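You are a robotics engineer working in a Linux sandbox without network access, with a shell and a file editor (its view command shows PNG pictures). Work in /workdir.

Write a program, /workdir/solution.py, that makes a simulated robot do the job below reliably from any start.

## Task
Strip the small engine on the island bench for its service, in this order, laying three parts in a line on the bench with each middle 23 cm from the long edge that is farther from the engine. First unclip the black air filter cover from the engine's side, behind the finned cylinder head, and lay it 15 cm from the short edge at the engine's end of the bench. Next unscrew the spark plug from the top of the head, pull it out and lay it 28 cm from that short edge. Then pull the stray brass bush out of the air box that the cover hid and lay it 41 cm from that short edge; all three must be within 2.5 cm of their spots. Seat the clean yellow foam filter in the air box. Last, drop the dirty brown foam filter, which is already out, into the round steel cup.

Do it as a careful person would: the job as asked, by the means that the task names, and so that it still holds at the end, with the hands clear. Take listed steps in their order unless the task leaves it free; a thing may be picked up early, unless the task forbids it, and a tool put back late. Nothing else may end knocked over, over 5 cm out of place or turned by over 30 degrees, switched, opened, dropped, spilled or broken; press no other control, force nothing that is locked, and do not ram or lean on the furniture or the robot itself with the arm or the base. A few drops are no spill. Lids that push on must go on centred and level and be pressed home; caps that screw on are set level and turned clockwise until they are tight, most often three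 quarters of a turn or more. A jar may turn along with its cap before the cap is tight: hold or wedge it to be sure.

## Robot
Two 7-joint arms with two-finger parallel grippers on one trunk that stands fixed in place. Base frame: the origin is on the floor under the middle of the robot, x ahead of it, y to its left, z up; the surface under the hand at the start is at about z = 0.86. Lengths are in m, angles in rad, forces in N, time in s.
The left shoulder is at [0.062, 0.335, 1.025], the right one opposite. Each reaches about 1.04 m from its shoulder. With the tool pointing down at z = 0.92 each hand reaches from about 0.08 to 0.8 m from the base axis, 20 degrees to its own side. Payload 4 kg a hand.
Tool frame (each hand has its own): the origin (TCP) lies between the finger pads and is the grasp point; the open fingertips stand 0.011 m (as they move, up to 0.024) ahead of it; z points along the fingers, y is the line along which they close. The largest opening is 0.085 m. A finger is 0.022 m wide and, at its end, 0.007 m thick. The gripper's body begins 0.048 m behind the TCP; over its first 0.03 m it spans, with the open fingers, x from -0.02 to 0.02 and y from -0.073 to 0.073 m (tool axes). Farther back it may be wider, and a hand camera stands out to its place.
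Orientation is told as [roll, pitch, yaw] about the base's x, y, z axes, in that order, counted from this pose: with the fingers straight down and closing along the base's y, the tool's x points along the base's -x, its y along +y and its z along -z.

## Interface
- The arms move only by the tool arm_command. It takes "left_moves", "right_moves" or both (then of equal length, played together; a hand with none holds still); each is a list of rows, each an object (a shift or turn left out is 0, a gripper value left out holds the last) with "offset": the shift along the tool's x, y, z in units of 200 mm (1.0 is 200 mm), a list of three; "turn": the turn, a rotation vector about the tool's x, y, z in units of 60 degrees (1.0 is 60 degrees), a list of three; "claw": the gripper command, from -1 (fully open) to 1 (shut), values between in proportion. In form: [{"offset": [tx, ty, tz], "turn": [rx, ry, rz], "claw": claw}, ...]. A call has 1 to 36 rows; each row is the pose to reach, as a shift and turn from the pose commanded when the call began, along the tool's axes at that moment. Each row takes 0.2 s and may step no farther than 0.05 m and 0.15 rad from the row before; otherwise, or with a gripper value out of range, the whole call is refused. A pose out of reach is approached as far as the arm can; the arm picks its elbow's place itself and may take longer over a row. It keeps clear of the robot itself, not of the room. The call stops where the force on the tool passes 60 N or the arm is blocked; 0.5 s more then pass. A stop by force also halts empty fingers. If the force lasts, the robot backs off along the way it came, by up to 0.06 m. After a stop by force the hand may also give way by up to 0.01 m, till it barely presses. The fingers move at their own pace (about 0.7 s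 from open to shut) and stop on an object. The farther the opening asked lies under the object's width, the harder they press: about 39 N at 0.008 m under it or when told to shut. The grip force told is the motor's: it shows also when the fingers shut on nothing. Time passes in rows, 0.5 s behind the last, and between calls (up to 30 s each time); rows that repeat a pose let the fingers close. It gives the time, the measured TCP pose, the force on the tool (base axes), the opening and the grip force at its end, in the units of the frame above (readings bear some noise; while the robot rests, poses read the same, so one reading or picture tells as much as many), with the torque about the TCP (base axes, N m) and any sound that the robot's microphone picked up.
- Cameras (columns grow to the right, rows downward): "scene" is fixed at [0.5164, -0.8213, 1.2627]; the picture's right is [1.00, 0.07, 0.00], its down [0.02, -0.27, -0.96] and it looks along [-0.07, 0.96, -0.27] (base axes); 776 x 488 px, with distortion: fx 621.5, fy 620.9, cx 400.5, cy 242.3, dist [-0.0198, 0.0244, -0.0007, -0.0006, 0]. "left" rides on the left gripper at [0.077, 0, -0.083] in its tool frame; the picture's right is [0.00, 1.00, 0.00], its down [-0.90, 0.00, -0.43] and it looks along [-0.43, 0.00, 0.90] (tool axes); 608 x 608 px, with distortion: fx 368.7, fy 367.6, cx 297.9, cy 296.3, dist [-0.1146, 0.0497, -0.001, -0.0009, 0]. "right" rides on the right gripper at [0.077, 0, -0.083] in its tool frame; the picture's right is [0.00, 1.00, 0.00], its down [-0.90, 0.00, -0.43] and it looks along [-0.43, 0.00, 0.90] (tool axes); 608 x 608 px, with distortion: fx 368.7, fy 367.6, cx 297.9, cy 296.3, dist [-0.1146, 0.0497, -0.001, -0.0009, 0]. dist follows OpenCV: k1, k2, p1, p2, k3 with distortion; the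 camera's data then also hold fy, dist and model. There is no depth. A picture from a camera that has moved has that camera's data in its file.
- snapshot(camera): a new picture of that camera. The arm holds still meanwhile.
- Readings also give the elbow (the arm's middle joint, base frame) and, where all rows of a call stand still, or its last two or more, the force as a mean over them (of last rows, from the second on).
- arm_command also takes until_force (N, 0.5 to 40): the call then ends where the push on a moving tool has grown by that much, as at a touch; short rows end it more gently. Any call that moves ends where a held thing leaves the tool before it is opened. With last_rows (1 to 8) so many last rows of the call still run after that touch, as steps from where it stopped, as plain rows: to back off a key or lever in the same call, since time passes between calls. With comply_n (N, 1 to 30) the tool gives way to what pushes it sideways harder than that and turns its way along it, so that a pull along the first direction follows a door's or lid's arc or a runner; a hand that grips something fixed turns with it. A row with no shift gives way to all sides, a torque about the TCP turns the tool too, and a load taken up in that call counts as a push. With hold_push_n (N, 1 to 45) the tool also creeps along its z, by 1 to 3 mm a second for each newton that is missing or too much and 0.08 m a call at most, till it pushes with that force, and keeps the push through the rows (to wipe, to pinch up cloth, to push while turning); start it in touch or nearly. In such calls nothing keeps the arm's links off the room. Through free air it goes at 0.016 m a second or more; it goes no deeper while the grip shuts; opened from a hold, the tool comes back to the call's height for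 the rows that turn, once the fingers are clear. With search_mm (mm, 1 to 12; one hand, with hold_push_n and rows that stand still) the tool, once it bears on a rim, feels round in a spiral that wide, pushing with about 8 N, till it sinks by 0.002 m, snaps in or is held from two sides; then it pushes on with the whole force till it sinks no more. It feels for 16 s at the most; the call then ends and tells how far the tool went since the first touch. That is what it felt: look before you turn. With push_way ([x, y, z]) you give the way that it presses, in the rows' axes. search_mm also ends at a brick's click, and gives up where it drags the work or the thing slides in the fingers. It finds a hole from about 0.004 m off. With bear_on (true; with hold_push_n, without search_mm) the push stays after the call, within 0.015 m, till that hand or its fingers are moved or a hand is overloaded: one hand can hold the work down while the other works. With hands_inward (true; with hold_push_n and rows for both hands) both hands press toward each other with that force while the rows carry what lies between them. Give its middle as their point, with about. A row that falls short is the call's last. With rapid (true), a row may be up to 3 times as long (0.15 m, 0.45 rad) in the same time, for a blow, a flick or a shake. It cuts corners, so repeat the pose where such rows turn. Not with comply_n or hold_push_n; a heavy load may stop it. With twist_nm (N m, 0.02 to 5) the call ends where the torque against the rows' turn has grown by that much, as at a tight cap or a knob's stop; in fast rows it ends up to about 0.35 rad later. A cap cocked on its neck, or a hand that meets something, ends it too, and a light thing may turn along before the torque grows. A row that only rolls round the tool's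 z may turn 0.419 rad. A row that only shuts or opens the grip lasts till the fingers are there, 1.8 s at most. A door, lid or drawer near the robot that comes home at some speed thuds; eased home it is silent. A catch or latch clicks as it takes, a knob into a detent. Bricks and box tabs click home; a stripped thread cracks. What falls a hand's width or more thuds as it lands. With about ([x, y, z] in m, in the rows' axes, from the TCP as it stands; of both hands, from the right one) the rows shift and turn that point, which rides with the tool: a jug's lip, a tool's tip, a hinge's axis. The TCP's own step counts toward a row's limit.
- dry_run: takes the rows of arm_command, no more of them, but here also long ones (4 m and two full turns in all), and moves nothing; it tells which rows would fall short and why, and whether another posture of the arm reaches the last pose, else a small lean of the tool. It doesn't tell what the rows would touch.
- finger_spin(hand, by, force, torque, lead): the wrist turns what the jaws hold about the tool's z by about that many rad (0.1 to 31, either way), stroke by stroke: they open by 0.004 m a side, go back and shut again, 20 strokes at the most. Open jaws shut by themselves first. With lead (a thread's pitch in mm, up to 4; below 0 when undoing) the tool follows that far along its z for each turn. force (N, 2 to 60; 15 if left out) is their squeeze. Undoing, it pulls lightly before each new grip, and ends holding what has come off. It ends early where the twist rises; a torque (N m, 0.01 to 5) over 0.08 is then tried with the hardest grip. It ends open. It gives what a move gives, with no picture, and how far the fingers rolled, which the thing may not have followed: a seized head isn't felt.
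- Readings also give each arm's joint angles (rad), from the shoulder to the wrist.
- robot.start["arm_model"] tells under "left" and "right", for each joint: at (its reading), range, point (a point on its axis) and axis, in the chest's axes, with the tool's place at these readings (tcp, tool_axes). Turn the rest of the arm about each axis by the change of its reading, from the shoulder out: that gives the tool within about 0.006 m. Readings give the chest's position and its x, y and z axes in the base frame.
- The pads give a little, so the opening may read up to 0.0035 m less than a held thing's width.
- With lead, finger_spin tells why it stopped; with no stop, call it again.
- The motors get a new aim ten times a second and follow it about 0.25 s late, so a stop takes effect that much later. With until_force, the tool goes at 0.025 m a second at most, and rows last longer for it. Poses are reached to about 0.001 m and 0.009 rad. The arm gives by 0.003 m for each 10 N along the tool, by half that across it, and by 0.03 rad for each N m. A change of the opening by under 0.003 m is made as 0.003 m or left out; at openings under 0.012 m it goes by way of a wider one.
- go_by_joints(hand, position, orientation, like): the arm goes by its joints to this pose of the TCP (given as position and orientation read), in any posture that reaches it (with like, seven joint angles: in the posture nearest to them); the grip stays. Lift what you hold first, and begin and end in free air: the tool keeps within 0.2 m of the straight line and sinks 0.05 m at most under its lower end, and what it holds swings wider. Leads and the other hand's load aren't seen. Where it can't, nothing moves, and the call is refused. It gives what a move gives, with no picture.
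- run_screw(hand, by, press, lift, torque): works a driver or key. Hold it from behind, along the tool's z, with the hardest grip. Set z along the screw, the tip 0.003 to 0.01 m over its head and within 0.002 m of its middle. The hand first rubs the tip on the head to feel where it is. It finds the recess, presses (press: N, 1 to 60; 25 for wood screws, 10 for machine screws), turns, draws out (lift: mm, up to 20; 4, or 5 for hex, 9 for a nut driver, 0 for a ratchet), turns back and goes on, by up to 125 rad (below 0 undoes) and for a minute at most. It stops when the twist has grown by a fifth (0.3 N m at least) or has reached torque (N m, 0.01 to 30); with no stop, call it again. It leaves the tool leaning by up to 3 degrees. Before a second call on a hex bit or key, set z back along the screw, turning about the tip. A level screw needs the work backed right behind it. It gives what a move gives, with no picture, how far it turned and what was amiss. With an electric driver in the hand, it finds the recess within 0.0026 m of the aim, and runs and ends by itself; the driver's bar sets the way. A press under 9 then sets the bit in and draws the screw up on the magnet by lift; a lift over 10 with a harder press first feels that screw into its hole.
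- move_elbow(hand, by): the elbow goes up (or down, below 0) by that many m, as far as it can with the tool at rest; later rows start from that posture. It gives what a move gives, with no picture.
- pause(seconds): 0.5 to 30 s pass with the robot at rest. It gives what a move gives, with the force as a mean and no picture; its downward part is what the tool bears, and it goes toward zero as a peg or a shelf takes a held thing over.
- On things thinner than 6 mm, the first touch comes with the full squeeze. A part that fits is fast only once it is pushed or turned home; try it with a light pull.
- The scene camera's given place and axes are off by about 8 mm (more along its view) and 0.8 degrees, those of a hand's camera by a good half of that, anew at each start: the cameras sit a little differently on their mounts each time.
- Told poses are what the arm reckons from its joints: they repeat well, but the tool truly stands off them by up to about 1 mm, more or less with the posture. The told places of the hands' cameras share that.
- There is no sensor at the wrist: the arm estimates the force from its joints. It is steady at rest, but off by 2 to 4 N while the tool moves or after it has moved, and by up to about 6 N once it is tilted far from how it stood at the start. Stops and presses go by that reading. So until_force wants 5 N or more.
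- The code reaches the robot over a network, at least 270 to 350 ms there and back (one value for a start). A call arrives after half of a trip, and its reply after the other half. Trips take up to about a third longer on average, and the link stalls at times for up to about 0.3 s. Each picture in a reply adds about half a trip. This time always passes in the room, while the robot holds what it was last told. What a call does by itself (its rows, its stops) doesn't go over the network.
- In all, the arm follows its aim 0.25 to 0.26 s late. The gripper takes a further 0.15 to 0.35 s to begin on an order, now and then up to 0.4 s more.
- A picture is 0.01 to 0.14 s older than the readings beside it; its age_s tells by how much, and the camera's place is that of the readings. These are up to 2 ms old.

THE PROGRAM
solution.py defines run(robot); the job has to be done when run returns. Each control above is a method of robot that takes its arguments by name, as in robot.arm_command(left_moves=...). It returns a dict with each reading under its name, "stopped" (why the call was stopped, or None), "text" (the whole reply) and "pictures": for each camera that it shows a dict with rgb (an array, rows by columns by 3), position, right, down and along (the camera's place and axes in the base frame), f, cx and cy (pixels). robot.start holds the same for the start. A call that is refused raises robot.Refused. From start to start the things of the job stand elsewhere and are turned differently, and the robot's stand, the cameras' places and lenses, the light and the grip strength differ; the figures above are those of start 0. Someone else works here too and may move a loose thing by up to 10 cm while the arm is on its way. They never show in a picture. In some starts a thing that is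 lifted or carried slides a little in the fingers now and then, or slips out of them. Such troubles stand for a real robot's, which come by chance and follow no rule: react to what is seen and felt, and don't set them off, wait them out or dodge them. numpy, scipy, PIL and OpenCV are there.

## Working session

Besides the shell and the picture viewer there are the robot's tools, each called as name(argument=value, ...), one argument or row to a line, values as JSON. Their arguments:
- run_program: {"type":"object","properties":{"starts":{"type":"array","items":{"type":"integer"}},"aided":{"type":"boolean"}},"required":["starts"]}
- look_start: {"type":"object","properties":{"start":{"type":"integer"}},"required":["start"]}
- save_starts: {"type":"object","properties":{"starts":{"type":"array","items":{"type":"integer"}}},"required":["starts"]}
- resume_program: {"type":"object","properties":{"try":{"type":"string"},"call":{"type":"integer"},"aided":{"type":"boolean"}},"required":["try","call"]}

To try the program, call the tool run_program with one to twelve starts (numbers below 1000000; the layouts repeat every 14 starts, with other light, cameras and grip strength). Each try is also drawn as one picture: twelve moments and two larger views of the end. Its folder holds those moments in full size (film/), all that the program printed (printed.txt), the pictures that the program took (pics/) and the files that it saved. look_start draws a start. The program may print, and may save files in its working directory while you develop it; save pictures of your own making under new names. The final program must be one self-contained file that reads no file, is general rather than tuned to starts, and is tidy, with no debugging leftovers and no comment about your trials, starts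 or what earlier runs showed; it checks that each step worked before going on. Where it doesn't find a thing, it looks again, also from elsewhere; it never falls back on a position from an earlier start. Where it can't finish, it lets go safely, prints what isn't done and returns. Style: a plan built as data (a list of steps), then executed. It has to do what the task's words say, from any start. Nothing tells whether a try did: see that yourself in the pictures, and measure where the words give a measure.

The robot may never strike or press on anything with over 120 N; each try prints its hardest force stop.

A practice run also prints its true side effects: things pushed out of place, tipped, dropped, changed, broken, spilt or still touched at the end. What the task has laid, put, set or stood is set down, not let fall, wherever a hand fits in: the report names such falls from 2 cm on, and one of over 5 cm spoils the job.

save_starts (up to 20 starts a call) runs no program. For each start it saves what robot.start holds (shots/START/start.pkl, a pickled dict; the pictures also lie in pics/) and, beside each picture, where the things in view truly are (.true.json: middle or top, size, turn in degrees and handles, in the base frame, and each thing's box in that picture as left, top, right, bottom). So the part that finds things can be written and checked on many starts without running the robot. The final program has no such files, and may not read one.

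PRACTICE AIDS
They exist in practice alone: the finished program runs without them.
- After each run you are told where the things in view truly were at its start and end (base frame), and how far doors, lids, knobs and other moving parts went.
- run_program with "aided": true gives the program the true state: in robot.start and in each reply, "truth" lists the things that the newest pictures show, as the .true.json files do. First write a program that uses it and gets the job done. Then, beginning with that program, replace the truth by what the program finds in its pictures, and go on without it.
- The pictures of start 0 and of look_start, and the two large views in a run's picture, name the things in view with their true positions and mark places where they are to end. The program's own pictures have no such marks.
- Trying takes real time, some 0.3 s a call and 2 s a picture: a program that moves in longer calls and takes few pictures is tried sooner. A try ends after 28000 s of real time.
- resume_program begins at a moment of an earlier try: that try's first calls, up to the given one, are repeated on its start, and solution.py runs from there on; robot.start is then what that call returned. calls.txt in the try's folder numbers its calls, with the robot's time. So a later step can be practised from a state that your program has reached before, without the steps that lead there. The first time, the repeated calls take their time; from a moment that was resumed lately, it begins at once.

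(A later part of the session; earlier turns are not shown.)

View /workdir/z.png

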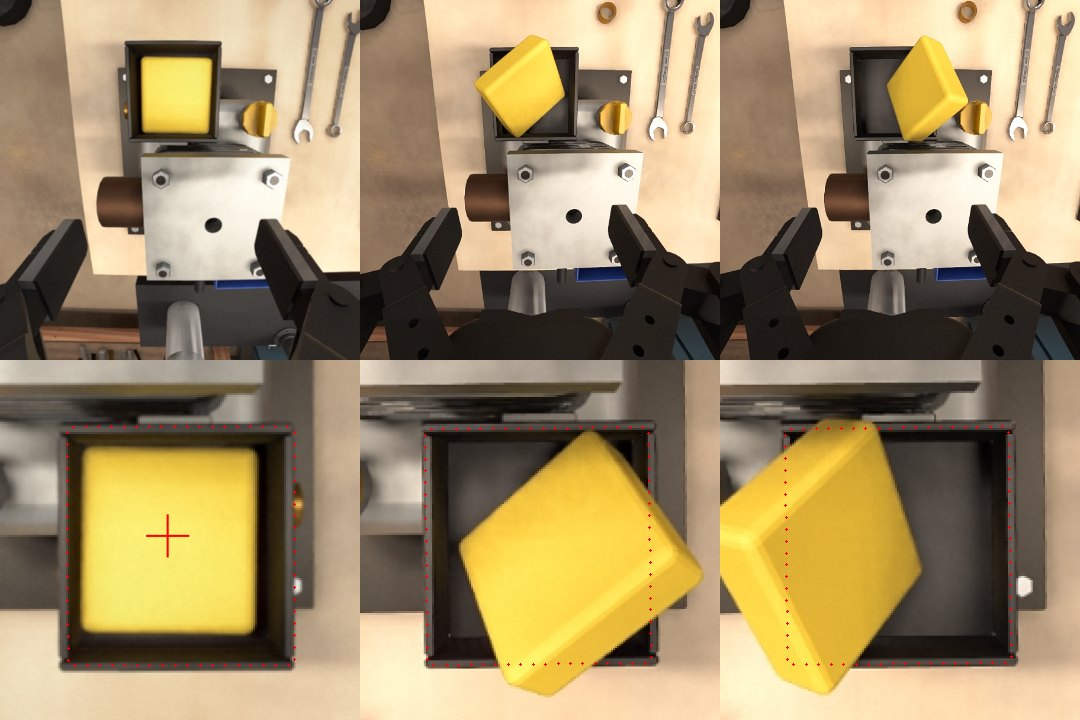

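```bash
cd /workdir && cat dev/vision.py
```

```text
"""Strips a small engine for its service: cover, plug and bush off, clean filter in, dirty filter into the cup."""
import math
from dataclasses import dataclass
from functools import partial
from typing import Callable

import cv2
import numpy as np
from scipy.optimize import least_squares
from scipy.spatial.transform import Rotation

PI = math.pi
UP = np.array([0.0, 0.0, 1.0])

# Heights above the floor and sizes of the parts, in m. A flat pose is (x, y, yaw).
BENCH_Z = 0.86
CUP_RIM_Z = BENCH_Z + 0.05
BOX_FLOOR_Z = BENCH_Z + 0.129
BOX_RIM_Z = BENCH_Z + 0.165
HEAD_Z = BENCH_Z + 0.186
BOX_ON_ENGINE = (0.11, 0.035)
ENGINE_BULK = ((-0.12, -0.10), (0.16, 0.16))
WORK_AREA = ((0.0, 0.0), (0.72, 0.78))


def turn_z(angle):
    c, s = math.cos(angle), math.sin(angle)
    return np.array([[c, -s, 0.0], [s, c, 0.0], [0.0, 0.0, 1.0]])


def placed(pose, points):
    """Points given in the frame of a flat pose, in the base frame."""
    return np.asarray(points, float) @ turn_z(pose[2]).T + [pose[0], pose[1], 0.0]


def local(pose, points):
    """Points given in the base frame, in the frame of a flat pose."""
    return (np.asarray(points, float) - [pose[0], pose[1], 0.0]) @ turn_z(pose[2])


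def at(place, z):
    return np.array([place[0], place[1], z])


def apart(a, b):
    return math.hypot(a[0] - b[0], a[1] - b[1])


def nearest_turn(angle, wanted, period):
    """The angle, give or take whole periods, that lies nearest to the wanted one."""
    return angle + period * round((wanted - angle) / period)


# ---------------------------------------------------------------- pictures

class Camera:
    """A hand camera; its mount is the shift and turn by which it sits off its told place."""

    def __init__(self):
        self.mount = np.zeros(6)


class View:
    """A picture of a hand camera, with the hand and its load masked out."""

    def __init__(self, picture, camera, loaded=False):
        self.picture, self.camera = picture, camera
        self.rgb = np.asarray(picture["rgb"], np.float32)
        self.told = np.array([picture[key] for key in ("right", "down", "along")], float)
        self.free = np.ones(self.rgb.shape[:2], np.uint8)
        hand = [(0, 235), (135, 235), (135, 310), (400, 310), (400, 700), (0, 700)] if loaded else \
               [(0, 500), (105, 500), (105, 345), (195, 345), (400, 520), (400, 700), (0, 700)]
        for side in (-1, 1):
            cv2.fillPoly(self.free, [np.int32([(picture["cx"] + side * u, v) for u, v in hand])], 0)

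    def frame(self, mount=None):
        mount = self.camera.mount if mount is None else mount
        return self.picture["position"] + mount[:3] @ self.told, Rotation.from_rotvec(mount[3:]).as_matrix() @ self.told

    def project(self, points, mount=None):
        eye, axes = self.frame(mount)
        q = (np.asarray(points) - eye) @ axes.T
        depth = np.maximum(q[..., 2], 1e-3)
        x, y = np.clip(q[..., 0] / depth, -3, 3), np.clip(q[..., 1] / depth, -3, 3)
        k1, k2, p1, p2, k3 = self.picture["dist"]
        r = x * x + y * y
        gain = 1 + r * (k1 + r * (k2 + r * k3))
        u = x * gain + 2 * p1 * x * y + p2 * (r + 2 * x * x)
        v = y * gain + 2 * p2 * x * y + p1 * (r + 2 * y * y)
        return np.stack([self.picture["cx"] + self.picture["f"] * u, self.picture["cy"] + self.picture["fy"] * v], -1)

    def sample(self, pixels):
        """The colours at a grid of pixels, and which of them show the room."""
        u, v = np.float32(pixels[..., 0]), np.float32(pixels[..., 1])
        colour = cv2.remap(self.rgb, u, v, cv2.INTER_LINEAR, borderMode=cv2.BORDER_REPLICATE)
        return colour, cv2.remap(self.free, u, v, cv2.INTER_NEAREST) > 0

    def middle(self, z):
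        """Where the middle of the picture's free part meets the height z."""
        eye, axes = self.frame()
        ray = axes[2] - 0.15 * axes[1]
        return eye + ray * (z - eye[2]) / ray[2]


class TopView:
    """A view redrawn from straight above on the plane at height z."""

    def __init__(self, view, centre, half, z, cell):
        n = int(half / cell)
        self.view, self.z, self.cell = view, z, cell
        x, y = np.meshgrid(*(c + np.arange(-n, n + 1) * cell for c in centre[:2]), indexing="ij")
        self.points = np.stack([x, y, np.full(x.shape, z)], -1)
        self.colour, self.seen = view.sample(view.project(self.points))
        self.open = self.seen.copy()
        self.wood = self.light = self.yellowness = self.redness = None

    def compare_with(self, wood):
        """Tells the colours against that of the bench's wood, which takes out exposure and colour cast."""
        self.wood = wood
        red, self.light, blue = np.moveaxis(cv2.GaussianBlur(self.colour, (0, 0), 0.6) / wood, 2, 0)
        self.yellowness = (self.light - blue) / (self.light + 0.25)
        self.redness = (red - self.light) / (red + 0.25)
        return self

    def read(self, layer, points):
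        """A layer's values where these points appear."""
        cells = np.round((self.cast(points) - self.points[0, 0, :2]) / self.cell).astype(int).clip(0, len(layer) - 1)
        return layer[cells[:, 0], cells[:, 1]]

    def cast(self, points):
        """Where points off the plane appear on it."""
        eye = self.view.frame()[0]
        return (eye + (points - eye) * (eye[2] - self.z) / np.maximum(eye[2] - points[:, 2:], 0.02))[:, :2]

    def behind(self, points):
        """The cells that a convex body with these corners hides."""
        cells = np.int32((self.cast(points) - self.points[0, 0, :2]) / self.cell)[:, ::-1]
        return cv2.fillConvexPoly(np.zeros(self.seen.shape, np.uint8), cv2.convexHull(cells.copy()), 1) > 0

    def blobs(self, mask, least_width=0.0):
        """The outlines of a mask's wholly seen patches, less what is narrower than least_width."""
        size = int(least_width / self.cell) | 1
        mask = cv2.morphologyEx(np.uint8(mask & self.open), cv2.MORPH_OPEN,
                                cv2.getStructuringElement(cv2.MORPH_ELLIPSE, (size, size)))
        inner = cv2.erode(np.uint8(self.seen), np.ones((3, 3)))
        contours = [c[:, 0, ::-1].T for c in cv2.findContours(mask, cv2.RETR_EXTERNAL, cv2.CHAIN_APPROX_NONE)[0]]
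        return [self.points[i, j, :2] for i, j in contours if len(i) >= 12 and inner[i, j].all()]


# ---------------------------------------------------------------- outlines
# An outline is rows of (x, y, z, outward normal, polarity); polarity is 1 if lighter inside, -1 if darker, 0 if unknown.

def polyline(corners, z, polarity, step):
    rows = []
    for a, b in zip(np.array(corners[:-1], float), np.array(corners[1:], float)):
        n = max(2, round(apart(a, b) / step))
        way = (b - a) / apart(a, b)
        rows += [(*(a + (b - a) * (i + 0.5) / n), z, way[1], -way[0], 0, polarity) for i in range(n)]
    return np.array(rows)


def rectangle(x, y, z, polarity, step=0.004):
    return polyline([(-x, -y), (x, -y), (x, y), (-x, y), (-x, -y)], z, polarity, step)


def circle(radius, z, polarity, n, x=0.0, y=0.0):
    return np.array([(x + radius * math.cos(a), y + radius * math.sin(a), z, math.cos(a), math.sin(a), 0, polarity)
                     for a in np.arange(n) * 2 * PI / n])


def raised(outline, z):
    return outline + [0, 0, z, 0, 0, 0, 0]


BENCH_CORNER = polyline([(0, 0.4), (0, 0), (0.45, 0)], BENCH_Z, 1, 0.008)
HEAD_TOP = rectangle(0.06, 0.06, HEAD_Z, 0)
HEAD_BOLTS = np.vstack([circle(0.00355, HEAD_Z + 0.01, -1, 16, x, y) for x in (-0.044, 0.044) for y in (-0.044, 0.044)])
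CUP_RIM = circle(0.047, CUP_RIM_Z, 0, 64)
COVER_RIB = rectangle(0.023, 0.006, 0.03, 0, 0.002)
LYING_PLUG = np.vstack([
    polyline([(0.020, 0.0095), (0.008, 0.0095), (0.008, -0.0095), (0.020, -0.0095), (0.020, -0.006), (0.033, -0.006),
              (0.033, 0.006), (0.020, 0.006), (0.020, 0.0095)], 0.011, -1, 0.002),
    polyline([(-0.004, 0.006), (-0.028, 0.006)], 0.011, 0, 0.003),
    polyline([(-0.028, -0.006), (-0.004, -0.006)], 0.011, 0, 0.003)])


def search(view, outline, centre, span, yaws, cell):
    """The flat pose within span of centre at which an outline best meets the view's edges, and its score (up to 1)."""
    pad = int(np.hypot(outline[:, 0], outline[:, 1]).max() / cell) + 2
    top = TopView(view, centre, span + pad * cell, outline[0, 2], cell)
    gx, gy = np.gradient(cv2.GaussianBlur(np.log(top.colour.mean(2) + 25), (0, 0), 1.0))
    weight = cv2.erode(np.uint8(top.seen), np.ones((5, 5))) / (np.hypot(gx, gy) + 0.04)
    gx, gy = gx * weight, gy * weight
    n = len(gx) - 2 * pad
    best_pose, best_score = None, -np.inf
    for yaw in yaws:
        score = np.zeros((n, n), np.float32)
        cells = np.round(outline[:, :3] @ turn_z(yaw).T / cell).astype(int) + pad
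        for (i, j, _), (nx, ny, _), polarity in zip(cells, outline[:, 3:6] @ turn_z(yaw).T, outline[:, 6]):
            a, b = gx[i:i + n, j:j + n], gy[i:i + n, j:j + n]
            across = a * nx + b * ny
            score += -polarity * across if polarity else np.abs(across) - np.abs(a * ny - b * nx)
        i, j = np.unravel_index(score.argmax(), score.shape)
        if score[i, j] / len(outline) > best_score:
            best_pose, best_score = np.array([*top.points[i + pad, j + pad, :2], yaw]), score[i, j] / len(outline)
    return best_pose, best_score


def trace(view, outline, pose, reach):
    """The outline's points that have an edge within reach pixels, with that edge's pixel and normal."""
    points = placed(pose, outline[:, :3])
    outward = outline[:, 3:6] @ turn_z(pose[2]).T
    pixels = view.project(points)
    along = view.project(points + 1e-4 * np.cross(UP, outward)) - pixels
    normals = np.column_stack([along[:, 1], -along[:, 0]]) / (np.linalg.norm(along, axis=1)[:, None] + 1e-12)
    normals *= np.sign(((view.project(points + 1e-4 * outward) - pixels) * normals).sum(1))[:, None]
    steps = np.arange(-reach - 2, reach + 2.1, 0.5)
    colour, seen = view.sample(pixels[:, None] + steps[:, None] * normals[:, None])
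    slope = np.gradient(cv2.GaussianBlur(colour, (7, 1), 1.2), axis=1)
    polarity = outline[:, 6:]
    edge = np.where(polarity == 0, np.linalg.norm(slope, axis=2) / math.sqrt(3), -polarity * slope.mean(2))
    peak = (edge[:, 1:-1] >= edge[:, :-2]) & (edge[:, 1:-1] > edge[:, 2:])
    k = (peak * edge[:, 1:-1] / (1 + 2 * (steps[1:-1] / reach) ** 2)).argmax(1) + 1
    rows = np.arange(len(k))
    before, top, after = (edge[rows, k + d] for d in (-1, 0, 1))
    shift = steps[k] + 0.25 * (before - after) / np.minimum(before - 2 * top + after, -1e-6)
    found = seen.all(1) & peak[rows, k - 1] & (top > 1.5)
    return outline[found, :3], (pixels + shift[:, None] * normals)[found], normals[found]


# ---------------------------------------------------------------- the bench, the engine and the cameras

@dataclass(frozen=True)
class Ledge:
    """A level place on the engine on which a thing can lie."""
    middle: tuple
    half_width: float
    z: float


ON_HEAD = Ledge((0.0, 0.0), 0.06, HEAD_Z)
ON_BOX = Ledge(BOX_ON_ENGINE, 0.04, BOX_RIM_Z)
IN_BOX = Ledge(BOX_ON_ENGINE, 0.03, BOX_FLOOR_Z)


class Site:
    """The bench's frame has its origin at the corner the task measures from; the engine's is on the plug's axis."""

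    def __init__(self):
        self.bench = self.engine = None

    @property
    def box(self):
        return np.array([*placed(self.engine, [*BOX_ON_ENGINE, 0.0])[:2], self.engine[2]])

    def measure(self, head_views, corner_views):
        """Fits both frames and the cameras' mounts to (view, rough pose) pairs; gives the misfit in pixels."""
        sightings = [(view, pose, 0) for view, pose in head_views] + [(view, pose, 1) for view, pose in corner_views]
        cameras = list({id(view.camera): view.camera for view, _, _ in sightings}.values())
        owner = [[camera is view.camera for camera in cameras].index(True) for view, _, _ in sightings]
        leeway = np.tile([0.0025] * 3 + [0.0045] * 3, len(cameras))

        def misses(x, edges):
            frames, mounts = x[:6].reshape(2, 3), x[6:].reshape(-1, 6)
            return np.concatenate([((view.project(placed(frames[kind], points), mounts[i]) - pixels) * normals).sum(1)
                                   for (view, _, kind), i, (points, pixels, normals) in zip(sightings, owner, edges)])

        def cost(x, edges, reach):
            """Stray edges count for little, and all edges for less than their number, as they share their errors."""
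            miss = misses(x, edges) / (reach / 4)
            return np.concatenate([x[6:] / leeway, 0.2 * reach * np.sign(miss) * np.sqrt(np.log1p(miss ** 2))])

        x = np.concatenate([head_views[0][1], corner_views[0][1]] + [camera.mount for camera in cameras])
        edges = [trace(view, (HEAD_TOP, BENCH_CORNER)[kind], pose, 8) for view, pose, kind in sightings]
        outlines = np.vstack([HEAD_TOP, HEAD_BOLTS]), BENCH_CORNER
        for reach, next_reach in ((12, 4), (4, 3), (3, 3), (3, 3)):
            x = least_squares(cost, x, args=(edges, reach), x_scale=0.001).x
            self.engine, self.bench = x[:3], x[3:6]
            for camera, mount in zip(cameras, x[6:].reshape(-1, 6)):
                camera.mount = mount
            edges = [trace(view, outlines[kind], x[3 * kind:3 * kind + 3], next_reach) for view, _, kind in sightings]
        return np.median(np.abs(misses(x, edges)))

    def on_bench(self, view):
        """The top view of the bench's open surface."""
        top = TopView(view, view.middle(BENCH_Z), min(0.45, view.frame()[0][2] - BENCH_Z + 0.05), BENCH_Z, 0.0015)
        top.open &= top.behind(placed(self.bench, box_corners(*WORK_AREA, (BENCH_Z, BENCH_Z + 0.03))))
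        top.open &= ~top.behind(placed(self.engine, box_corners(*ENGINE_BULK, (BENCH_Z, HEAD_Z - 0.06))))
        return top.compare_with(wood_colour(top.colour[top.open] if top.open.any() else top.colour[top.seen]))

    def find(self, finder, view, ledges=()):
        """A thing's flat pose (or None) on one of the ledges or on the bench, and the top view of that level."""
        bench = self.on_bench(view)
        for ledge in ledges:
            middle = placed(self.engine, [*ledge.middle, 0.0])
            top = TopView(view, middle, ledge.half_width + 0.04, ledge.z, 0.0008).compare_with(bench.wood)
            pose = finder(top)
            if pose is not None and np.abs(pose - middle)[:2].max() < ledge.half_width:
                return pose, top
        return finder(bench), bench


def wood_colour(colours):
    """Its brightness is that of the lit wood, its hue that of the wood that is not overexposed."""
    light = np.percentile(colours[:, 1], 75) + 1
    wood = colours[colours[:, 1] + 1 > 0.65 * light] + 1
    wood = wood[wood[:, 0] <= max(248, np.percentile(wood[:, 0], 10))]
    return light * np.median(wood / wood[:, 1:2], axis=0)


def box_corners(low, high, heights):
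    return np.array([(x, y, z) for x in (low[0], high[0]) for y in (low[1], high[1]) for z in heights])


# ---------------------------------------------------------------- the loose things
# Each finder takes a top view and gives the thing's flat pose, or None.

def block(x, y, height, rounding):
    """The corners of an upright block with rounded sides."""
    return np.array([(math.copysign(x - rounding, math.cos(a)) + rounding * math.cos(a),
                      math.copysign(y - rounding, math.sin(a)) + rounding * math.sin(a), z)
                     for a in (np.arange(16) + 0.5) * PI / 8 for z in (0.0, height)])


FOAM_BODY = block(0.031, 0.030, 0.024, 0.004)
COVER_BODY = block(0.0395, 0.0395, 0.013, 0.005)
BUSH_BODY = block(0.013, 0.013, 0.012, 0.013)
AROUND = circle(1, 0, 0, 24)[:, :2]


def fit_body(top, blobs, body, tolerance):
    """The flat pose at which a convex body's silhouette best matches one of the blobs."""
    def extent(pose):
        return (top.cast(placed(pose, body) + top.z * UP) @ AROUND.T).max(0)

    best_pose, best_error = None, tolerance
    for blob in blobs:
        (x, y), sides, angle = cv2.minAreaRect(np.float32(blob))
        if not 1.2 * body[:, 0].max() < max(sides) < 3.6 * body[:, 0].max():
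            continue
        reach = (blob @ AROUND.T).max(0) + top.cell / 2
        fit = least_squares(lambda pose: extent(pose) - reach, [x, y, math.radians(angle)],
                            loss="soft_l1", f_scale=0.001, x_scale=[0.001, 0.001, 0.03], max_nfev=30)
        error = np.abs(fit.fun).mean()
        if error < best_error:
            best_pose, best_error = fit.x, error
    return best_pose


def brown(top):
    return (top.light < 0.4 + 2.5 * top.yellowness) & (top.yellowness > 0.01) & (top.yellowness < 0.15)


def yellow(top):
    return (top.light > 0.35) & (top.yellowness > np.where(top.light > 0.85, 0.07, 0.15))


def find_clean_foam(top):
    return fit_body(top, top.blobs(yellow(top), 0.008), FOAM_BODY, 0.004)


def find_dirty_foam(top):
    return fit_body(top, top.blobs(brown(top), 0.012), FOAM_BODY, 0.004)


def find_bush(top):
    brass = cv2.morphologyEx(np.uint8(top.yellowness > 0.13), cv2.MORPH_CLOSE, np.ones((3, 3))) > 0
    return fit_body(top, top.blobs(brass), BUSH_BODY, 0.003)


def find_cover(top):
    """Its yaw is along the rib."""
    pose = fit_body(top, top.blobs((top.light < 0.7) & (top.yellowness < -0.015), 0.012), COVER_BODY, 0.003)
    if pose is None:
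        return None
    rib, score = search(top.view, raised(COVER_RIB, top.z), pose, 0.004, [pose[2], pose[2] + PI / 2], 0.001)
    return np.array([*pose[:2], rib[2]]) if score > 0.16 else None


def find_plug(top):
    """Its yaw points from the terminal to the thread."""
    best_pose, best_score = None, 0.46
    for blob in top.blobs((top.light < 0.55) & (top.redness > 0.07), 0.004):
        centre, sides, _ = cv2.minAreaRect(np.float32(blob))
        if not (0.015 < max(sides) < 0.045 and min(sides) > 0.009):
            continue
        pose, score = search(top.view, raised(LYING_PLUG, top.z), centre, 0.034, np.arange(0, 2 * PI, 0.1), 0.001)
        porcelain = placed(pose, [(x, 0, top.z + 0.012) for x in (-0.008, -0.014, -0.02)])
        soot = placed(pose, [(0.014, y, top.z + 0.012) for y in (-0.006, 0.006)])
        if score > best_score and top.read(top.seen, porcelain).all() and \
                top.read(top.light, soot).max() < 0.55 < np.median(top.read(top.light, porcelain)):
            best_pose, best_score = pose, score
    return best_pose


def find_cup(top):
    pose, _ = search(top.view, CUP_RIM, top.view.middle(CUP_RIM_Z), 0.4 * len(top.seen) * top.cell, [0.0], 0.002)
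    pose, score = search(top.view, CUP_RIM, pose, 0.004, [0.0], 0.001)
    share_seen = top.read(top.seen, placed(pose, CUP_RIM[:, :3])).mean()
    stands_free = top.read(top.open, at(pose, BENCH_Z)[None])[0]
    return pose if stands_free and share_seen > 0.6 and score > 0.40 * share_seen else None
```

```bash
cd /workdir && cat dev/control.py && cat dev/hook.py dev/build.sh
```

```text
# ---------------------------------------------------------------- the arms
# A hand's pose is (x, y, z, lean about x, lean about y, heading); the heading is the side that its camera is on.

OPEN = 0.085
FINGERS_DOWN = np.diag([1.0, -1.0, -1.0])
CAMERA_IN_TOOL = np.array([0.077, 0.0, -0.083])
WRIST_BEHIND, WRIST_REACH = 0.31, 0.70
ROWS_A_CALL = 20


class Setback(Exception):
    """Something went wrong that another attempt may mend."""


def axes_of(pose):
    return Rotation.from_rotvec([pose[3], pose[4], 0.0]).as_matrix() @ turn_z(pose[5]) @ FINGERS_DOWN


def lean_of(pose):
    return math.hypot(pose[3], pose[4])


def shifted(pose, by):
    return pose + [*by, 0.0, 0.0, 0.0]


def lifted(pose, by):
    return shifted(pose, by * UP)


def swung(pose, angle):
    """A hand's pose turned about the vertical through the origin."""
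    turn = turn_z(angle)
    return np.array([*turn @ pose[:3], *turn[:2, :2] @ pose[3:5], pose[5] + angle])


def fingertip_drop(pose, gap):
    """How far the lowest corner of the fingertips hangs under the TCP."""
    x, y, z = axes_of(pose)[2]
    return 0.011 * abs(x) + (gap / 2 + 0.007) * abs(y) - (0.024 - 0.013 * (gap / OPEN) ** 2.2) * z


class Arm:
    def __init__(self, robot, side, rest, last_place):
        self.robot, self.side, self.last_place = robot, side, last_place
        self.camera, self.reading = Camera(), robot.start
        self.shoulder = np.add(robot.start["chest position"], robot.start["arm_model"][side]["point"][1])
        self.rest = self.stance(rest)
        self.aim = self.measured()
        self.load = None  # the thing that it holds
        self.hold = None  # the hand's pose, from that thing's foot, that sets it down

    def told(self, name):
        return self.reading[f"{self.side}_{name}"]

    def bearing(self, place):
        return math.atan2(place[1] - self.shoulder[1], place[0] - self.shoulder[0])

    def measured(self):
        axes = Rotation.from_euler("xyz", self.told("orientation")).as_matrix() @ turn_z(PI) @ FINGERS_DOWN
        hinge = np.cross(-UP, axes[:, 2])
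        lean = hinge / max(np.linalg.norm(hinge), 1e-9) * math.acos(np.clip(-axes[2, 2], -1, 1))
        ahead = Rotation.from_rotvec(-lean).apply(axes[:, 0])
        roll = self.told("joint angles")[6] * (1 if self.side == "right" else -1)
        heading = nearest_turn(math.atan2(ahead[1], ahead[0]), self.bearing(self.told("position")) + roll, 2 * PI)
        return np.array([*self.told("position"), *lean[:2], heading])

    def stance(self, point, heading=None, lean=0.0):
        """The pose at a point that leans away from the shoulder by at least lean, and as far as the reach needs."""
        way, out, up = self.bearing(point), apart(point, self.shoulder), point[2] - self.shoulder[2]
        while lean < 0.9 and WRIST_REACH < math.hypot(out - WRIST_BEHIND * math.sin(lean),
                                                      up + WRIST_BEHIND * math.cos(lean)):
            lean += 0.02
        return np.array([*point, lean * math.sin(way), -lean * math.cos(way), way if heading is None else heading])

    def viewpoint(self, point, distance, heading=None):
        """The pose from which the camera sees a point clear of the fingers."""
        sight = CAMERA_IN_TOOL + distance * np.array([-0.1, 0.0, 1.0])
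        pose = self.stance(point + sight[2] * UP, heading, 0.15)
        return np.array([*point - axes_of(pose) @ sight, *pose[3:]])

    def command(self, rows, **options):
        try:
            self.reading = self.robot.arm_command(**{f"{self.side}_moves": rows}, **options)
        except self.robot.Refused as refusal:
            raise Setback(f"a move was refused: {refusal}") from refusal

    def move(self, *poses, step=0.04, touch=None, bound=False):
        """Goes through the poses in straight lines; gives False where a push of touch N ends that early.

        A bound hand bears on something, so that its readings are no guide to its aim."""
        path, last = [], self.aim
        for pose in poses:
            change = pose - last
            rows = max(np.linalg.norm(change[:3]) / step, (lean_of(change) + abs(change[5])) / 0.14)
            path += list(np.linspace(last, pose, math.ceil(rows - 1e-3) + 1)[1:])
            last = pose
        for first in range(0, len(path), ROWS_A_CALL):
            part, axes = path[first:first + ROWS_A_CALL], axes_of(self.aim)
            self.command([{"offset": list((pose[:3] - self.aim[:3]) @ axes / 0.2),
                           "turn": list(Rotation.from_matrix(axes.T @ axes_of(pose)).as_rotvec() / (PI / 3))}
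                          for pose in part], **({"until_force": touch} if touch else {}))
            stopped, off = self.reading["stopped"], self.measured() - part[-1]
            astray = not bound and (np.linalg.norm(off[:3]) > 0.008 or np.linalg.norm(off[3:]) > 0.05)
            self.aim = part[-1] + off * (1 if stopped or astray else 0 if bound else 0.5)
            self.check_load()
            if stopped and touch:
                return False
            if stopped or astray:
                raise Setback(f"the {self.side} arm did not arrive: {stopped or 'out of reach'}")
        return True

    def check_load(self):
        if self.load is not None:
            self.last_place[self.load] = self.aim
            if not self.grips():
                lost, self.load = self.load, None
                raise Setback(f"the {lost.name} slipped out of the fingers")

    def lower(self, pose):
        """Goes down into a place that should be free."""
        if not self.move(pose, step=0.01, touch=8):
            raise Setback("something is in the hand's way")

    def touch_down(self, pose):
        """Feels down for a support that is expected at pose."""
        self.move(lifted(pose, 0.018))
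        for _ in range(3):
            before = self.aim[2]
            self.move(lifted(pose, -0.015), step=0.005, touch=5)
            if self.aim[2] < pose[2] + 0.004 or before - self.aim[2] < 0.002:
                break

    def rise(self, by, step=0.04):
        self.move(lifted(self.aim, by), step=step)

    def grip(self, gap):
        self.command([{"claw": 1 - 2 * gap / OPEN}])

    def grips(self):
        return self.told("grip_force") > 1.0 and self.told("finger_gap") > 0.005

    def release(self, *gaps):
        self.load = None
        for gap in gaps:
            self.grip(gap)

    def look(self):
        if self.load is None and self.told("finger_gap") < OPEN - 0.005:
            self.grip(OPEN)
        return View(self.robot.snapshot(camera=self.side)["pictures"][self.side], self.camera, self.load is not None)


# ---------------------------------------------------------------- finding, taking and laying things

@dataclass(frozen=True)
class Thing:
    name: str
    finder: Callable
    ledges: tuple = ()      # on which it may come to lie if it falls
    width: float = 0.0      # between the faces that are gripped
    opening: float = OPEN   # of the fingers on their way down
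    squeeze: float = 0.0    # the opening asked for while it is held
    tips: float = 0.0       # height of the fingertips over its foot
    waist: float = 0.0      # height of the gripped place over its foot
    symmetry: float = PI    # turn after which it can be gripped alike


FOAM_GRIP = dict(width=0.06, opening=0.082, squeeze=0.046, symmetry=PI / 2)
COVER = Thing("air filter cover", find_cover, (ON_HEAD,), width=0.012, opening=0.04, tips=0.0155, waist=0.024)
PLUG = Thing("spark plug", find_plug, (ON_HEAD,), width=0.021, opening=0.045, tips=0.002, waist=0.01)
BUSH = Thing("brass bush", find_bush, (ON_HEAD,), width=0.026, opening=0.038, tips=0.003, waist=0.007, symmetry=PI / 6)
CLEAN_FOAM = Thing("clean filter", find_clean_foam, (ON_HEAD, ON_BOX), tips=0.013, waist=0.018, **FOAM_GRIP)
DIRTY_FOAM = Thing("dirty filter", find_dirty_foam, tips=0.007, waist=0.014, **FOAM_GRIP)
CUP = Thing("steel cup", find_cup)

CARRY_Z, OVER_ENGINE_Z = BENCH_Z + 0.105, HEAD_Z + 0.085
ENGINE_ZONE = ((-0.20, -0.17), (0.24, 0.24))
HAND_PLAN = np.array([(-0.04, -0.075, 0), (-0.04, 0.075, 0), (0.04, -0.075, 0), (0.04, 0.075, 0), (0.12, 0, 0)])
SEARCH_GRID = [(u, v, 0) for u in (0.13, 0.32, 0.51) for v in (0.12, 0.28, 0.44, 0.62)]
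UNMOVED = 0.015


def outside(points, area):
    """How far points lie outside a rectangle; below 0 within it."""
    beyond = np.maximum(np.subtract(area[0], points[..., :2]), points[..., :2] - area[1])
    return np.linalg.norm(beyond.clip(0), axis=-1) + beyond.max(-1).clip(None, 0)


def grasp_pose(arm, thing, foot, heading, lean=0.0):
    pose = arm.stance(foot + 0.07 * UP, heading, lean)
    height = thing.tips + max(fingertip_drop(pose, gap) for gap in (thing.opening, thing.squeeze or thing.width))
    along = axes_of(pose)[:, 2]
    return np.array([*foot + thing.waist * UP + along * (height - thing.waist) / along[2], *pose[3:]])


def take(arm, thing, foot, heading, lean=0.0):
    """Grips the thing that stands at foot, from somewhere over it."""
    pose = grasp_pose(arm, thing, foot, heading, lean)
    arm.grip(thing.opening)
    arm.move(lifted(pose, 0.04))
    arm.lower(pose)
    arm.grip(thing.squeeze)
    if not arm.grips():
        raise Setback(f"the fingers missed the {thing.name}")
    arm.load, arm.hold = thing, shifted(pose, -foot)


class Job:
    def __init__(self, robot):
        self.site = Site()
        self.overviews = []
        self.last_place = {}  # where each loose thing was last seen or held
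        self.home = {}        # where on the bench each thing that has been handled can be put down
        self.left = Arm(robot, "left", np.array([0.35, 0.45, 1.22]), self.last_place)
        self.right = Arm(robot, "right", np.array([0.30, -0.46, 1.20]), self.last_place)

    def other(self, arm):
        return self.right if arm is self.left else self.left

    def safe_height(self, poses):
        if self.site.engine is None:
            return OVER_ENGINE_Z
        clearance = outside(local(self.site.engine, poses[..., :3]), ENGINE_ZONE).clip(0)
        return np.maximum(CARRY_Z, OVER_ENGINE_Z - 2.5 * clearance)

    def made_safe(self, pose):
        return lifted(pose, max(0.0, self.safe_height(pose) - pose[2]))

    def travel(self, arm, goal):
        """Goes up, across and down, once the other arm is out of the way."""
        if goal is not arm.rest:
            self.park(self.other(arm))
        path = np.linspace(arm.aim, goal, math.ceil(apart(arm.aim, goal) / 0.03) + 2)
        arm.move(*map(self.made_safe, path), goal)

    def park(self, arm):
        if np.linalg.norm(arm.aim[:3] - arm.rest[:3]) > 0.02:
            self.travel(arm, arm.rest)

    def look_at(self, arm, point, distance, heading=None):
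        self.travel(arm, self.made_safe(arm.viewpoint(point, distance, heading)))
        return arm.look()

    def find(self, thing, view):
        pose, top = self.site.find(thing.finder, view, thing.ledges)
        if pose is not None:
            self.last_place[thing] = pose
        return pose, top

    def locate(self, arm, thing):
        """Looks where the thing last was, then all over the bench; gives its flat pose (or None) and the top view."""
        for view in self.overviews:
            if thing not in self.last_place:
                self.find(thing, view)
        hints = [self.last_place[thing]] if thing in self.last_place else []
        grid = [place for place in placed(self.site.bench, SEARCH_GRID)
                if apart(place, arm.shoulder) < 0.9 and apart(place, self.other(arm).rest) > 0.22]
        for place in hints + sorted(grid, key=partial(apart, (hints or [arm.aim])[0])):
            pose, top = self.find(thing, self.look_at(arm, at(place, BENCH_Z), 0.29))
            if pose is not None:
                break
        return pose, top

    def clearest_heading(self, arm, thing, pose, top, wanted):
        """Of the headings that fit the thing, the best at keeping the hand off other things and the engine."""
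        clutter = top.seen & ((top.light < 0.4) | (np.abs(top.yellowness) > 0.07))
        fingers = [(x, side * (thing.opening / 2 + y), top.z)
                   for x in (-0.012, 0, 0.012) for y in (0.002, 0.008, 0.016) for side in (-1, 1)]

        def cost(heading):
            frame = (pose[0], pose[1], heading)
            intrusion = -outside(local(self.site.engine, placed(frame, HAND_PLAN)), ENGINE_BULK).min()
            crowding = 6 * top.read(clutter, placed(frame, fingers)).mean() + 40 * max(0.0, intrusion)
            return crowding * (top.z == BENCH_Z) + 0.4 * abs(heading - wanted) + \
                9 * (abs(heading - arm.bearing(pose)) > 2.6)

        return min((nearest_turn(pose[2] + turn, arm.bearing(pose), 2 * PI)
                    for turn in np.arange(0, 2 * PI - 0.01, thing.symmetry)), key=cost)

    def fetch(self, arm, thing, heading=None):
        """Picks up a loose thing, after a last look from close over it; gives False if it is nowhere."""
        pose, top = self.locate(arm, thing)
        for _ in range(3):
            if pose is None:
                return False
            heading = self.clearest_heading(arm, thing, pose, top, arm.bearing(pose) if heading is None else heading)
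            self.travel(arm, lifted(grasp_pose(arm, thing, at(pose, top.z), heading), 0.08))
            expected, level = pose, top.z
            pose, top = self.find(thing, arm.look())
            if pose is None:
                pose, top = self.locate(arm, thing)
            if pose is not None and top.z == level and apart(pose, expected) < UNMOVED:
                self.home.setdefault(thing, pose)
                take(arm, thing, at(pose, top.z), nearest_turn(pose[2], heading, thing.symmetry))
                return True
        raise Setback(f"the {thing.name} is not where it was")

    def set_down(self, arm, place):
        """Sets the load down on the bench, with the hand leaning away from the shoulder."""
        hold, foot, opening = arm.hold, at(place, BENCH_Z), arm.load.opening
        if lean_of(hold) > 0.05:
            hold = swung(hold, arm.bearing(foot) - math.atan2(hold[3], -hold[4]))
        pose = arm.stance(foot + 0.07 * UP, hold[5], lean_of(hold))
        pose[:3] = foot + Rotation.from_rotvec([*pose[3:5] - hold[3:5], 0.0]).apply(hold[:3])
        self.travel(arm, lifted(pose, 0.05))
        arm.touch_down(pose)
        gap = arm.told("finger_gap")
        arm.release(gap + 0.006, max(opening, min(gap + 0.014, OPEN)))
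        arm.rise(0.06)


# ---------------------------------------------------------------- the steps

FROM_LONG_EDGE = 0.23
SPOT_TOLERANCE = 0.018
PLUG_GRIP_Z = HEAD_Z + 0.029
PLUG_LAID_FLAT = np.array([0.001, 0.0, 0.023, 0.0, -1.13, 0.0])
STROKE = 2 * PI / 3
BOX_RIM = rectangle(0.039, 0.037, BOX_RIM_Z, 0)[:, :3]


def sight(view, outline, near=None):
    """The flat pose of the bench's corner or the cylinder head in a view, or None."""
    cell, fine, span = (0.004, 0.015, 0.3) if outline is BENCH_CORNER else (0.002, 0.04, 0.2)
    if near is None:
        pose, score = search(view, outline, view.middle(outline[0, 2]), span, np.arange(-0.4, 0.41, fine), cell)
    else:
        pose, score = search(view, outline, near, 0.035, near[2] + fine * np.arange(-4, 5), cell)
    normals = trace(view, outline, pose, 8)[2]
    both_ways = len(normals) > 20 and np.linalg.svd(normals, compute_uv=False)[1] > 2.5
    return pose if score > 0.33 and both_ways else None


def sight_first(job, arm, outline, places, distance):
    for place in places:
        view = job.look_at(arm, at(place, outline[0, 2]), distance, 0.0)
        pose = sight(view, outline)
        if pose is not None:
            return view, pose
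    raise Setback("the bench's corner or the engine was not found")


def survey(job):
    """Sights the bench's corner and the cylinder head from several sides, which also shows how the cameras sit."""
    left, right = job.left, job.right
    first = right.look()
    view, corner = sight_first(job, right, BENCH_CORNER, [(0.42, -0.2), (0.42, 0.0), (0.42, -0.4), (0.6, -0.2)], 0.45)
    corner_views = [view, first, job.look_at(right, placed(corner, [0.1, 0.1, BENCH_Z]), 0.28, corner[2] + 1.7),
                    job.look_at(left, placed(corner, [0.1, 0.18, BENCH_Z]), 0.42)]
    beside = placed(corner, [(0.25, 0.6, 0), (0.25, 0.45, 0), (0.25, 0.72, 0), (0.45, 0.6, 0)])
    view, head = sight_first(job, left, HEAD_TOP, beside, 0.3)
    head_views = [view]
    for spin in (-PI / 2, PI / 2):
        job.travel(left, left.stance(at(head, HEAD_Z + 0.115), head[2] + spin))
        head_views.append(left.look())
    head_views.append(job.look_at(left, placed(head, [0.05, 0.01, HEAD_Z]), 0.23, head[2]))
    heads = [(view, pose) for view in head_views if (pose := sight(view, HEAD_TOP, head)) is not None]
    corners = [(view, pose) for view in corner_views if (pose := sight(view, BENCH_CORNER, corner)) is not None]
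    if len(heads) < 3 or len(corners) < 3 or job.site.measure(heads, corners) > 0.6:
        job.site = Site()
        raise Setback("the views of the bench and the engine do not agree")
    job.overviews = corner_views + head_views[:1]


def surveyed(job):
    return job.site.engine is not None


def find_in_box(job, finder):
    """A thing's flat pose (or None) on the air box's floor and the top view, from up to three sides."""
    box = job.site.box
    for distance, spin in ((0.22, 0.0), (0.27, 0.9), (0.24, -0.9)):
        pose, top = job.site.find(finder, job.look_at(job.left, at(box, BOX_FLOOR_Z), distance, box[2] + spin), [IN_BOX])
        if top.z == BOX_FLOOR_Z:
            return pose, top
    return None, top


def unclip_cover(job):
    arm, box = job.left, job.site.box
    foot = at(box, BOX_RIM_Z - 0.005)
    job.travel(arm, lifted(grasp_pose(arm, COVER, foot, box[2]), 0.07))
    take(arm, COVER, foot, box[2])
    arm.rise(0.022, step=0.005)


def unscrew_plug(job):
    """Turns the plug anticlockwise, stroke by stroke, until it follows a light pull."""
    arm, engine = job.left, job.site.engine

    def stroke_start():
        return arm.stance(at(engine, PLUG_GRIP_Z), engine[2] - STROKE / 2)

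    def mid_plane():
        pose = arm.measured()
        across = axes_of(pose)[:2, 1]
        return [*across, across @ pose[:2]]

    job.travel(arm, lifted(stroke_start(), 0.06))
    arm.grip(0.04)
    arm.lower(stroke_start())
    for _ in range(24):
        arm.grip(0.0)
        if not arm.grips():
            raise Setback("the fingers missed the spark plug")
        planes = [mid_plane()]
        arm.move(arm.aim + [0, 0, 0, 0, 0, STROKE], bound=True)
        planes.append(mid_plane())
        height = arm.measured()[2]
        arm.move(lifted(arm.aim, 0.004), bound=True)
        if arm.measured()[2] - height > 0.0025:
            arm.load, arm.hold = PLUG, PLUG_LAID_FLAT
            arm.rise(0.02, step=0.005)
            return
        arm.move(lifted(arm.aim, -0.004), bound=True)
        arm.grip(0.036)
        # The gripped plug draws the hand onto its mid-plane, so two grips tell its axis better than the camera.
        axis = np.linalg.solve(np.array(planes)[:, :2], np.array(planes)[:, 2])
        if apart(axis, engine) < 0.006:
            engine[:2] = axis
        arm.move(stroke_start())
    raise Setback("the spark plug does not come free")


def centre_bush(job, pose):
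    """Draws the bush away from the box's walls with the shut fingertips on its top."""
    arm, box = job.left, job.site.box
    offset = local(box, at(pose, 0.0)).clip([-0.02, -0.014, 0.0], [0.02, 0.014, 0.0])
    start = arm.stance(placed(box, offset + (BOX_FLOOR_Z + 0.036) * UP), box[2])
    job.travel(arm, lifted(start, 0.07))
    arm.grip(0.0)
    arm.lower(lifted(start, 0.018))
    arm.touch_down(start)
    arm.move(shifted(arm.aim, at(box - pose, -0.001)), step=0.003, bound=True)
    arm.rise(0.07)


def pull_bush(job):
    arm, box = job.left, job.site.box
    for _ in range(3):
        pose, _ = find_in_box(job, find_bush)
        if pose is None:
            raise Setback("the bush is not to be seen in the air box")
        x, y, _ = local(box, at(pose, 0.0))
        if abs(x) < 0.012 and abs(y) < 0.005:
            foot = placed(box, [x, np.clip(y, -0.002, 0.002), BOX_FLOOR_Z])
            arm.move(lifted(grasp_pose(arm, BUSH, foot, box[2], lean=0.25), 0.09))
            take(arm, BUSH, foot, box[2], lean=0.25)
            arm.rise(0.05, step=0.02)
            return
        centre_bush(job, pose)
    raise Setback("the bush lies too near to the air box's wall")


def spot(job, from_short_edge):
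    return placed(job.site.bench, [from_short_edge, FROM_LONG_EDGE, BENCH_Z])


def strip(part, take_off, from_short_edge, job):
    """Takes a part off the engine, or up from where it has come to lie, and lays it on its spot."""
    job.home[part] = spot(job, from_short_edge)
    if job.left.load is None and not (part in job.last_place and job.fetch(job.left, part)):
        take_off(job)
    job.set_down(job.left, job.home[part])


def lies_on_spot(part, from_short_edge, job):
    pose, _ = job.locate(job.left, part)
    return pose is not None and apart(pose, spot(job, from_short_edge)) < SPOT_TOLERANCE


def seat_filter(job):
    """Lets the filter into the box as far as the fingers fit, then presses it home with their tips."""
    arm, box = job.left, job.site.box
    if arm.load is None and not (CLEAN_FOAM in job.home and filter_is_seated(job)):
        if not job.fetch(arm, CLEAN_FOAM, box[2]):
            raise Setback("the clean filter was not found")
    if arm.load is not None:
        pose = shifted(swung(arm.hold, box[2] - arm.hold[5]), at(box, BOX_FLOOR_Z + 0.02))
        job.travel(arm, lifted(pose, 0.035))
        arm.move(pose, step=0.005, touch=5)
        arm.release(0.058, 0.072)
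        arm.rise(0.045)
    pose = arm.stance(at(box, BOX_FLOOR_Z + 0.046), box[2])
    arm.move(lifted(pose, 0.05))
    arm.grip(0.03)
    arm.touch_down(pose)
    arm.rise(0.06)


def filter_is_seated(job):
    pose, top = find_in_box(job, find_clean_foam)
    return pose is not None and not top.read(yellow(top), placed(job.site.box, BOX_RIM)).any()


def locate_cup(job):
    """The cup's flat pose, once two looks in a row agree, and the top view."""
    for _ in range(4):
        expected = job.last_place.get(CUP)
        cup, top = job.locate(job.right, CUP)
        if cup is None:
            break
        if expected is not None and apart(cup, expected) < UNMOVED:
            return cup, top
    raise Setback("the steel cup was not found")


def discard_filter(job):
    arm = job.right
    if arm.load is None:
        if filter_is_in_cup(job):
            return
        if not job.fetch(arm, DIRTY_FOAM):
            raise Setback("the dirty filter was not found")
    cup, _ = locate_cup(job)
    pose = arm.stance(at(cup, CUP_RIM_Z + 0.02), lean=min(0.3, lean_of(arm.hold)))
    job.travel(arm, lifted(pose, 0.035))
    arm.move(pose, step=0.01, touch=5)
    arm.release(0.072)
    arm.rise(0.06)


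def filter_is_in_cup(job):
    cup, top = locate_cup(job)
    middle = top.cast(at(cup, CUP_RIM_Z - 0.02)[None])[0]
    return any(cv2.contourArea(np.float32(blob)) > 0.0012 and apart(blob.mean(0), middle) < 0.03
               for blob in top.blobs(brown(top), 0.018))


# ---------------------------------------------------------------- the plan

ATTEMPTS = 5


@dataclass(frozen=True)
class Step:
    what: str
    do: Callable
    check: Callable


def make_plan():
    parts = [("unclip", COVER, unclip_cover, 0.15),
             ("unscrew", PLUG, unscrew_plug, 0.28),
             ("pull out", BUSH, pull_bush, 0.41)]
    return [
        Step("measure the bench and the engine", survey, surveyed),
        *(Step(f"{verb} the {part.name} and lay it on its spot",
               partial(strip, part, take_off, from_short_edge), partial(lies_on_spot, part, from_short_edge))
          for verb, part, take_off, from_short_edge in parts),
        Step("seat the clean filter in the air box", seat_filter, filter_is_seated),
        Step("drop the dirty filter into the steel cup", discard_filter, filter_is_in_cup),
    ]


def tried(what, action, *arguments):
    """The action's result; False, and a printed word, where it meets a setback."""
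    try:
        return action(*arguments)
    except Setback as setback:
        print(f"{what}: {setback}")
        return False


def back_off(job):
    """Takes the empty hands up and away from whatever they are near."""
    for arm in (job.left, job.right):
        if arm.load is None:
            if arm.grips():
                arm.grip(min(OPEN, arm.told("finger_gap") + 0.012))
            arm.move(job.made_safe(arm.aim))


def attempt(job, step):
    back_off(job)
    step.do(job)
    if not step.check(job):
        raise Setback("not right yet")
    return True


def carry_out(job, step):
    return any(tried(step.what, attempt, job, step) for _ in range(ATTEMPTS))


def withdraw(job):
    """Sets down what a hand still holds and parks both arms."""
    for arm in (job.left, job.right):
        if arm.load is not None:
            job.set_down(arm, job.home[arm.load])
    back_off(job)
    job.park(job.left)
    job.park(job.right)
    return True


def run(robot):
    job, plan = Job(robot), make_plan()
    undone = list(plan)
    while undone and carry_out(job, undone[0]):
        undone.pop(0)
    if not undone:
        # Someone may have moved a thing meanwhile, so every result is checked once more.
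        undone = [step for step in plan if not (tried(step.what, step.check, job) or carry_out(job, step))]
    any(tried("clear the hands", withdraw, job) for _ in range(ATTEMPTS))
    print("Not done: " + "; ".join(step.what for step in undone) if undone else "The job is done.")


# ---- dev hook
import pickle as _pk, builtins as _b, time as _t
def _log(*a):
    with open('log.txt','a') as f: _b.print(*a,file=f)
def print(*a):
    _log('PRINT',*a); _b.print(*a)
class _R:
    def __init__(s,r): s.r=r; s.start=r.start; s.Refused=r.Refused; s.n=0; s.job=None
    def __getattr__(s,name):
        def f(**k):
            import inspect
            who='/'.join(x.function for x in inspect.stack(0)[1:12][::-1] if x.function not in("run","_run","_run_code","tried","attempt","carry_out",'command','<listcomp>','<genexpr>','<module>'))
            o=getattr(s.r,name)(**k); s.n+=1
            if name=='snapshot':
                c=k['camera']; j=_J[0]; arm=getattr(j,c)
                p=dict(o['pictures'][c],cam=c,mount=arm.camera.mount,loaded=arm.load is not None,bench=j.site.bench,engine=j.site.engine,tcp=arm.aim,who=who)
                _pk.dump((p,o.get('truth')),open(f'{s.n:03d}_{c[0]}.pkl','wb'))
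                _log(s.n,who,'SNAP',[(x['name'][:9],x.get('centre'),x.get('tilt')) for x in o.get('truth',[]) if any(w in x['name'] for w in('foam','cover','spark','bush','cup'))])
            else:
                h='left' if 'left_moves' in k else 'right'
                if len(k[h+'_moves'])>1 and getattr(_J[0],h).load is not None or o['stopped'] and 'left the tool' in o['stopped']: _log(s.n,'truth',[(x['name'][:9],x.get('centre'),x.get('tilt')) for x in o.get('truth',[]) if any(w in x['name'] for w in('foam','cover','spark','bush','cup'))])
                _log(s.n,who,h[0],'t',o['time_s'],o[h+'_position'],o[h+'_orientation'],'F',o[h+'_force'],'gap',o[h+'_finger_gap'],o[h+'_grip_force'],'q',o[h+'_joint angles'],o['stopped'] or '',[l[:200] for l in o['text'].split('\n') if not l.startswith(('left_','right_','chest','time','left joints','right joints','stopped'))] or '')
            return o
        return f
_J=[]; _init=Job.__init__
def _i(self,robot): _init(self,robot); _J.append(self)
Job.__init__=_i
_run=run
def run(robot):
    _run(_R(robot)); j=_J[0]; _log('SITE',j.site.bench,j.site.engine,j.left.camera.mount,j.right.camera.mount)
#!/bin/bash
cd /workdir
if [ "$1" = final ]; then cat dev/vision.py dev/control.py > solution.py; else cat dev/vision.py dev/control.py dev/hook.py $2 > solution.py; fi
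python3 -m py_compile solution.py && rm -rf __pycache__
```

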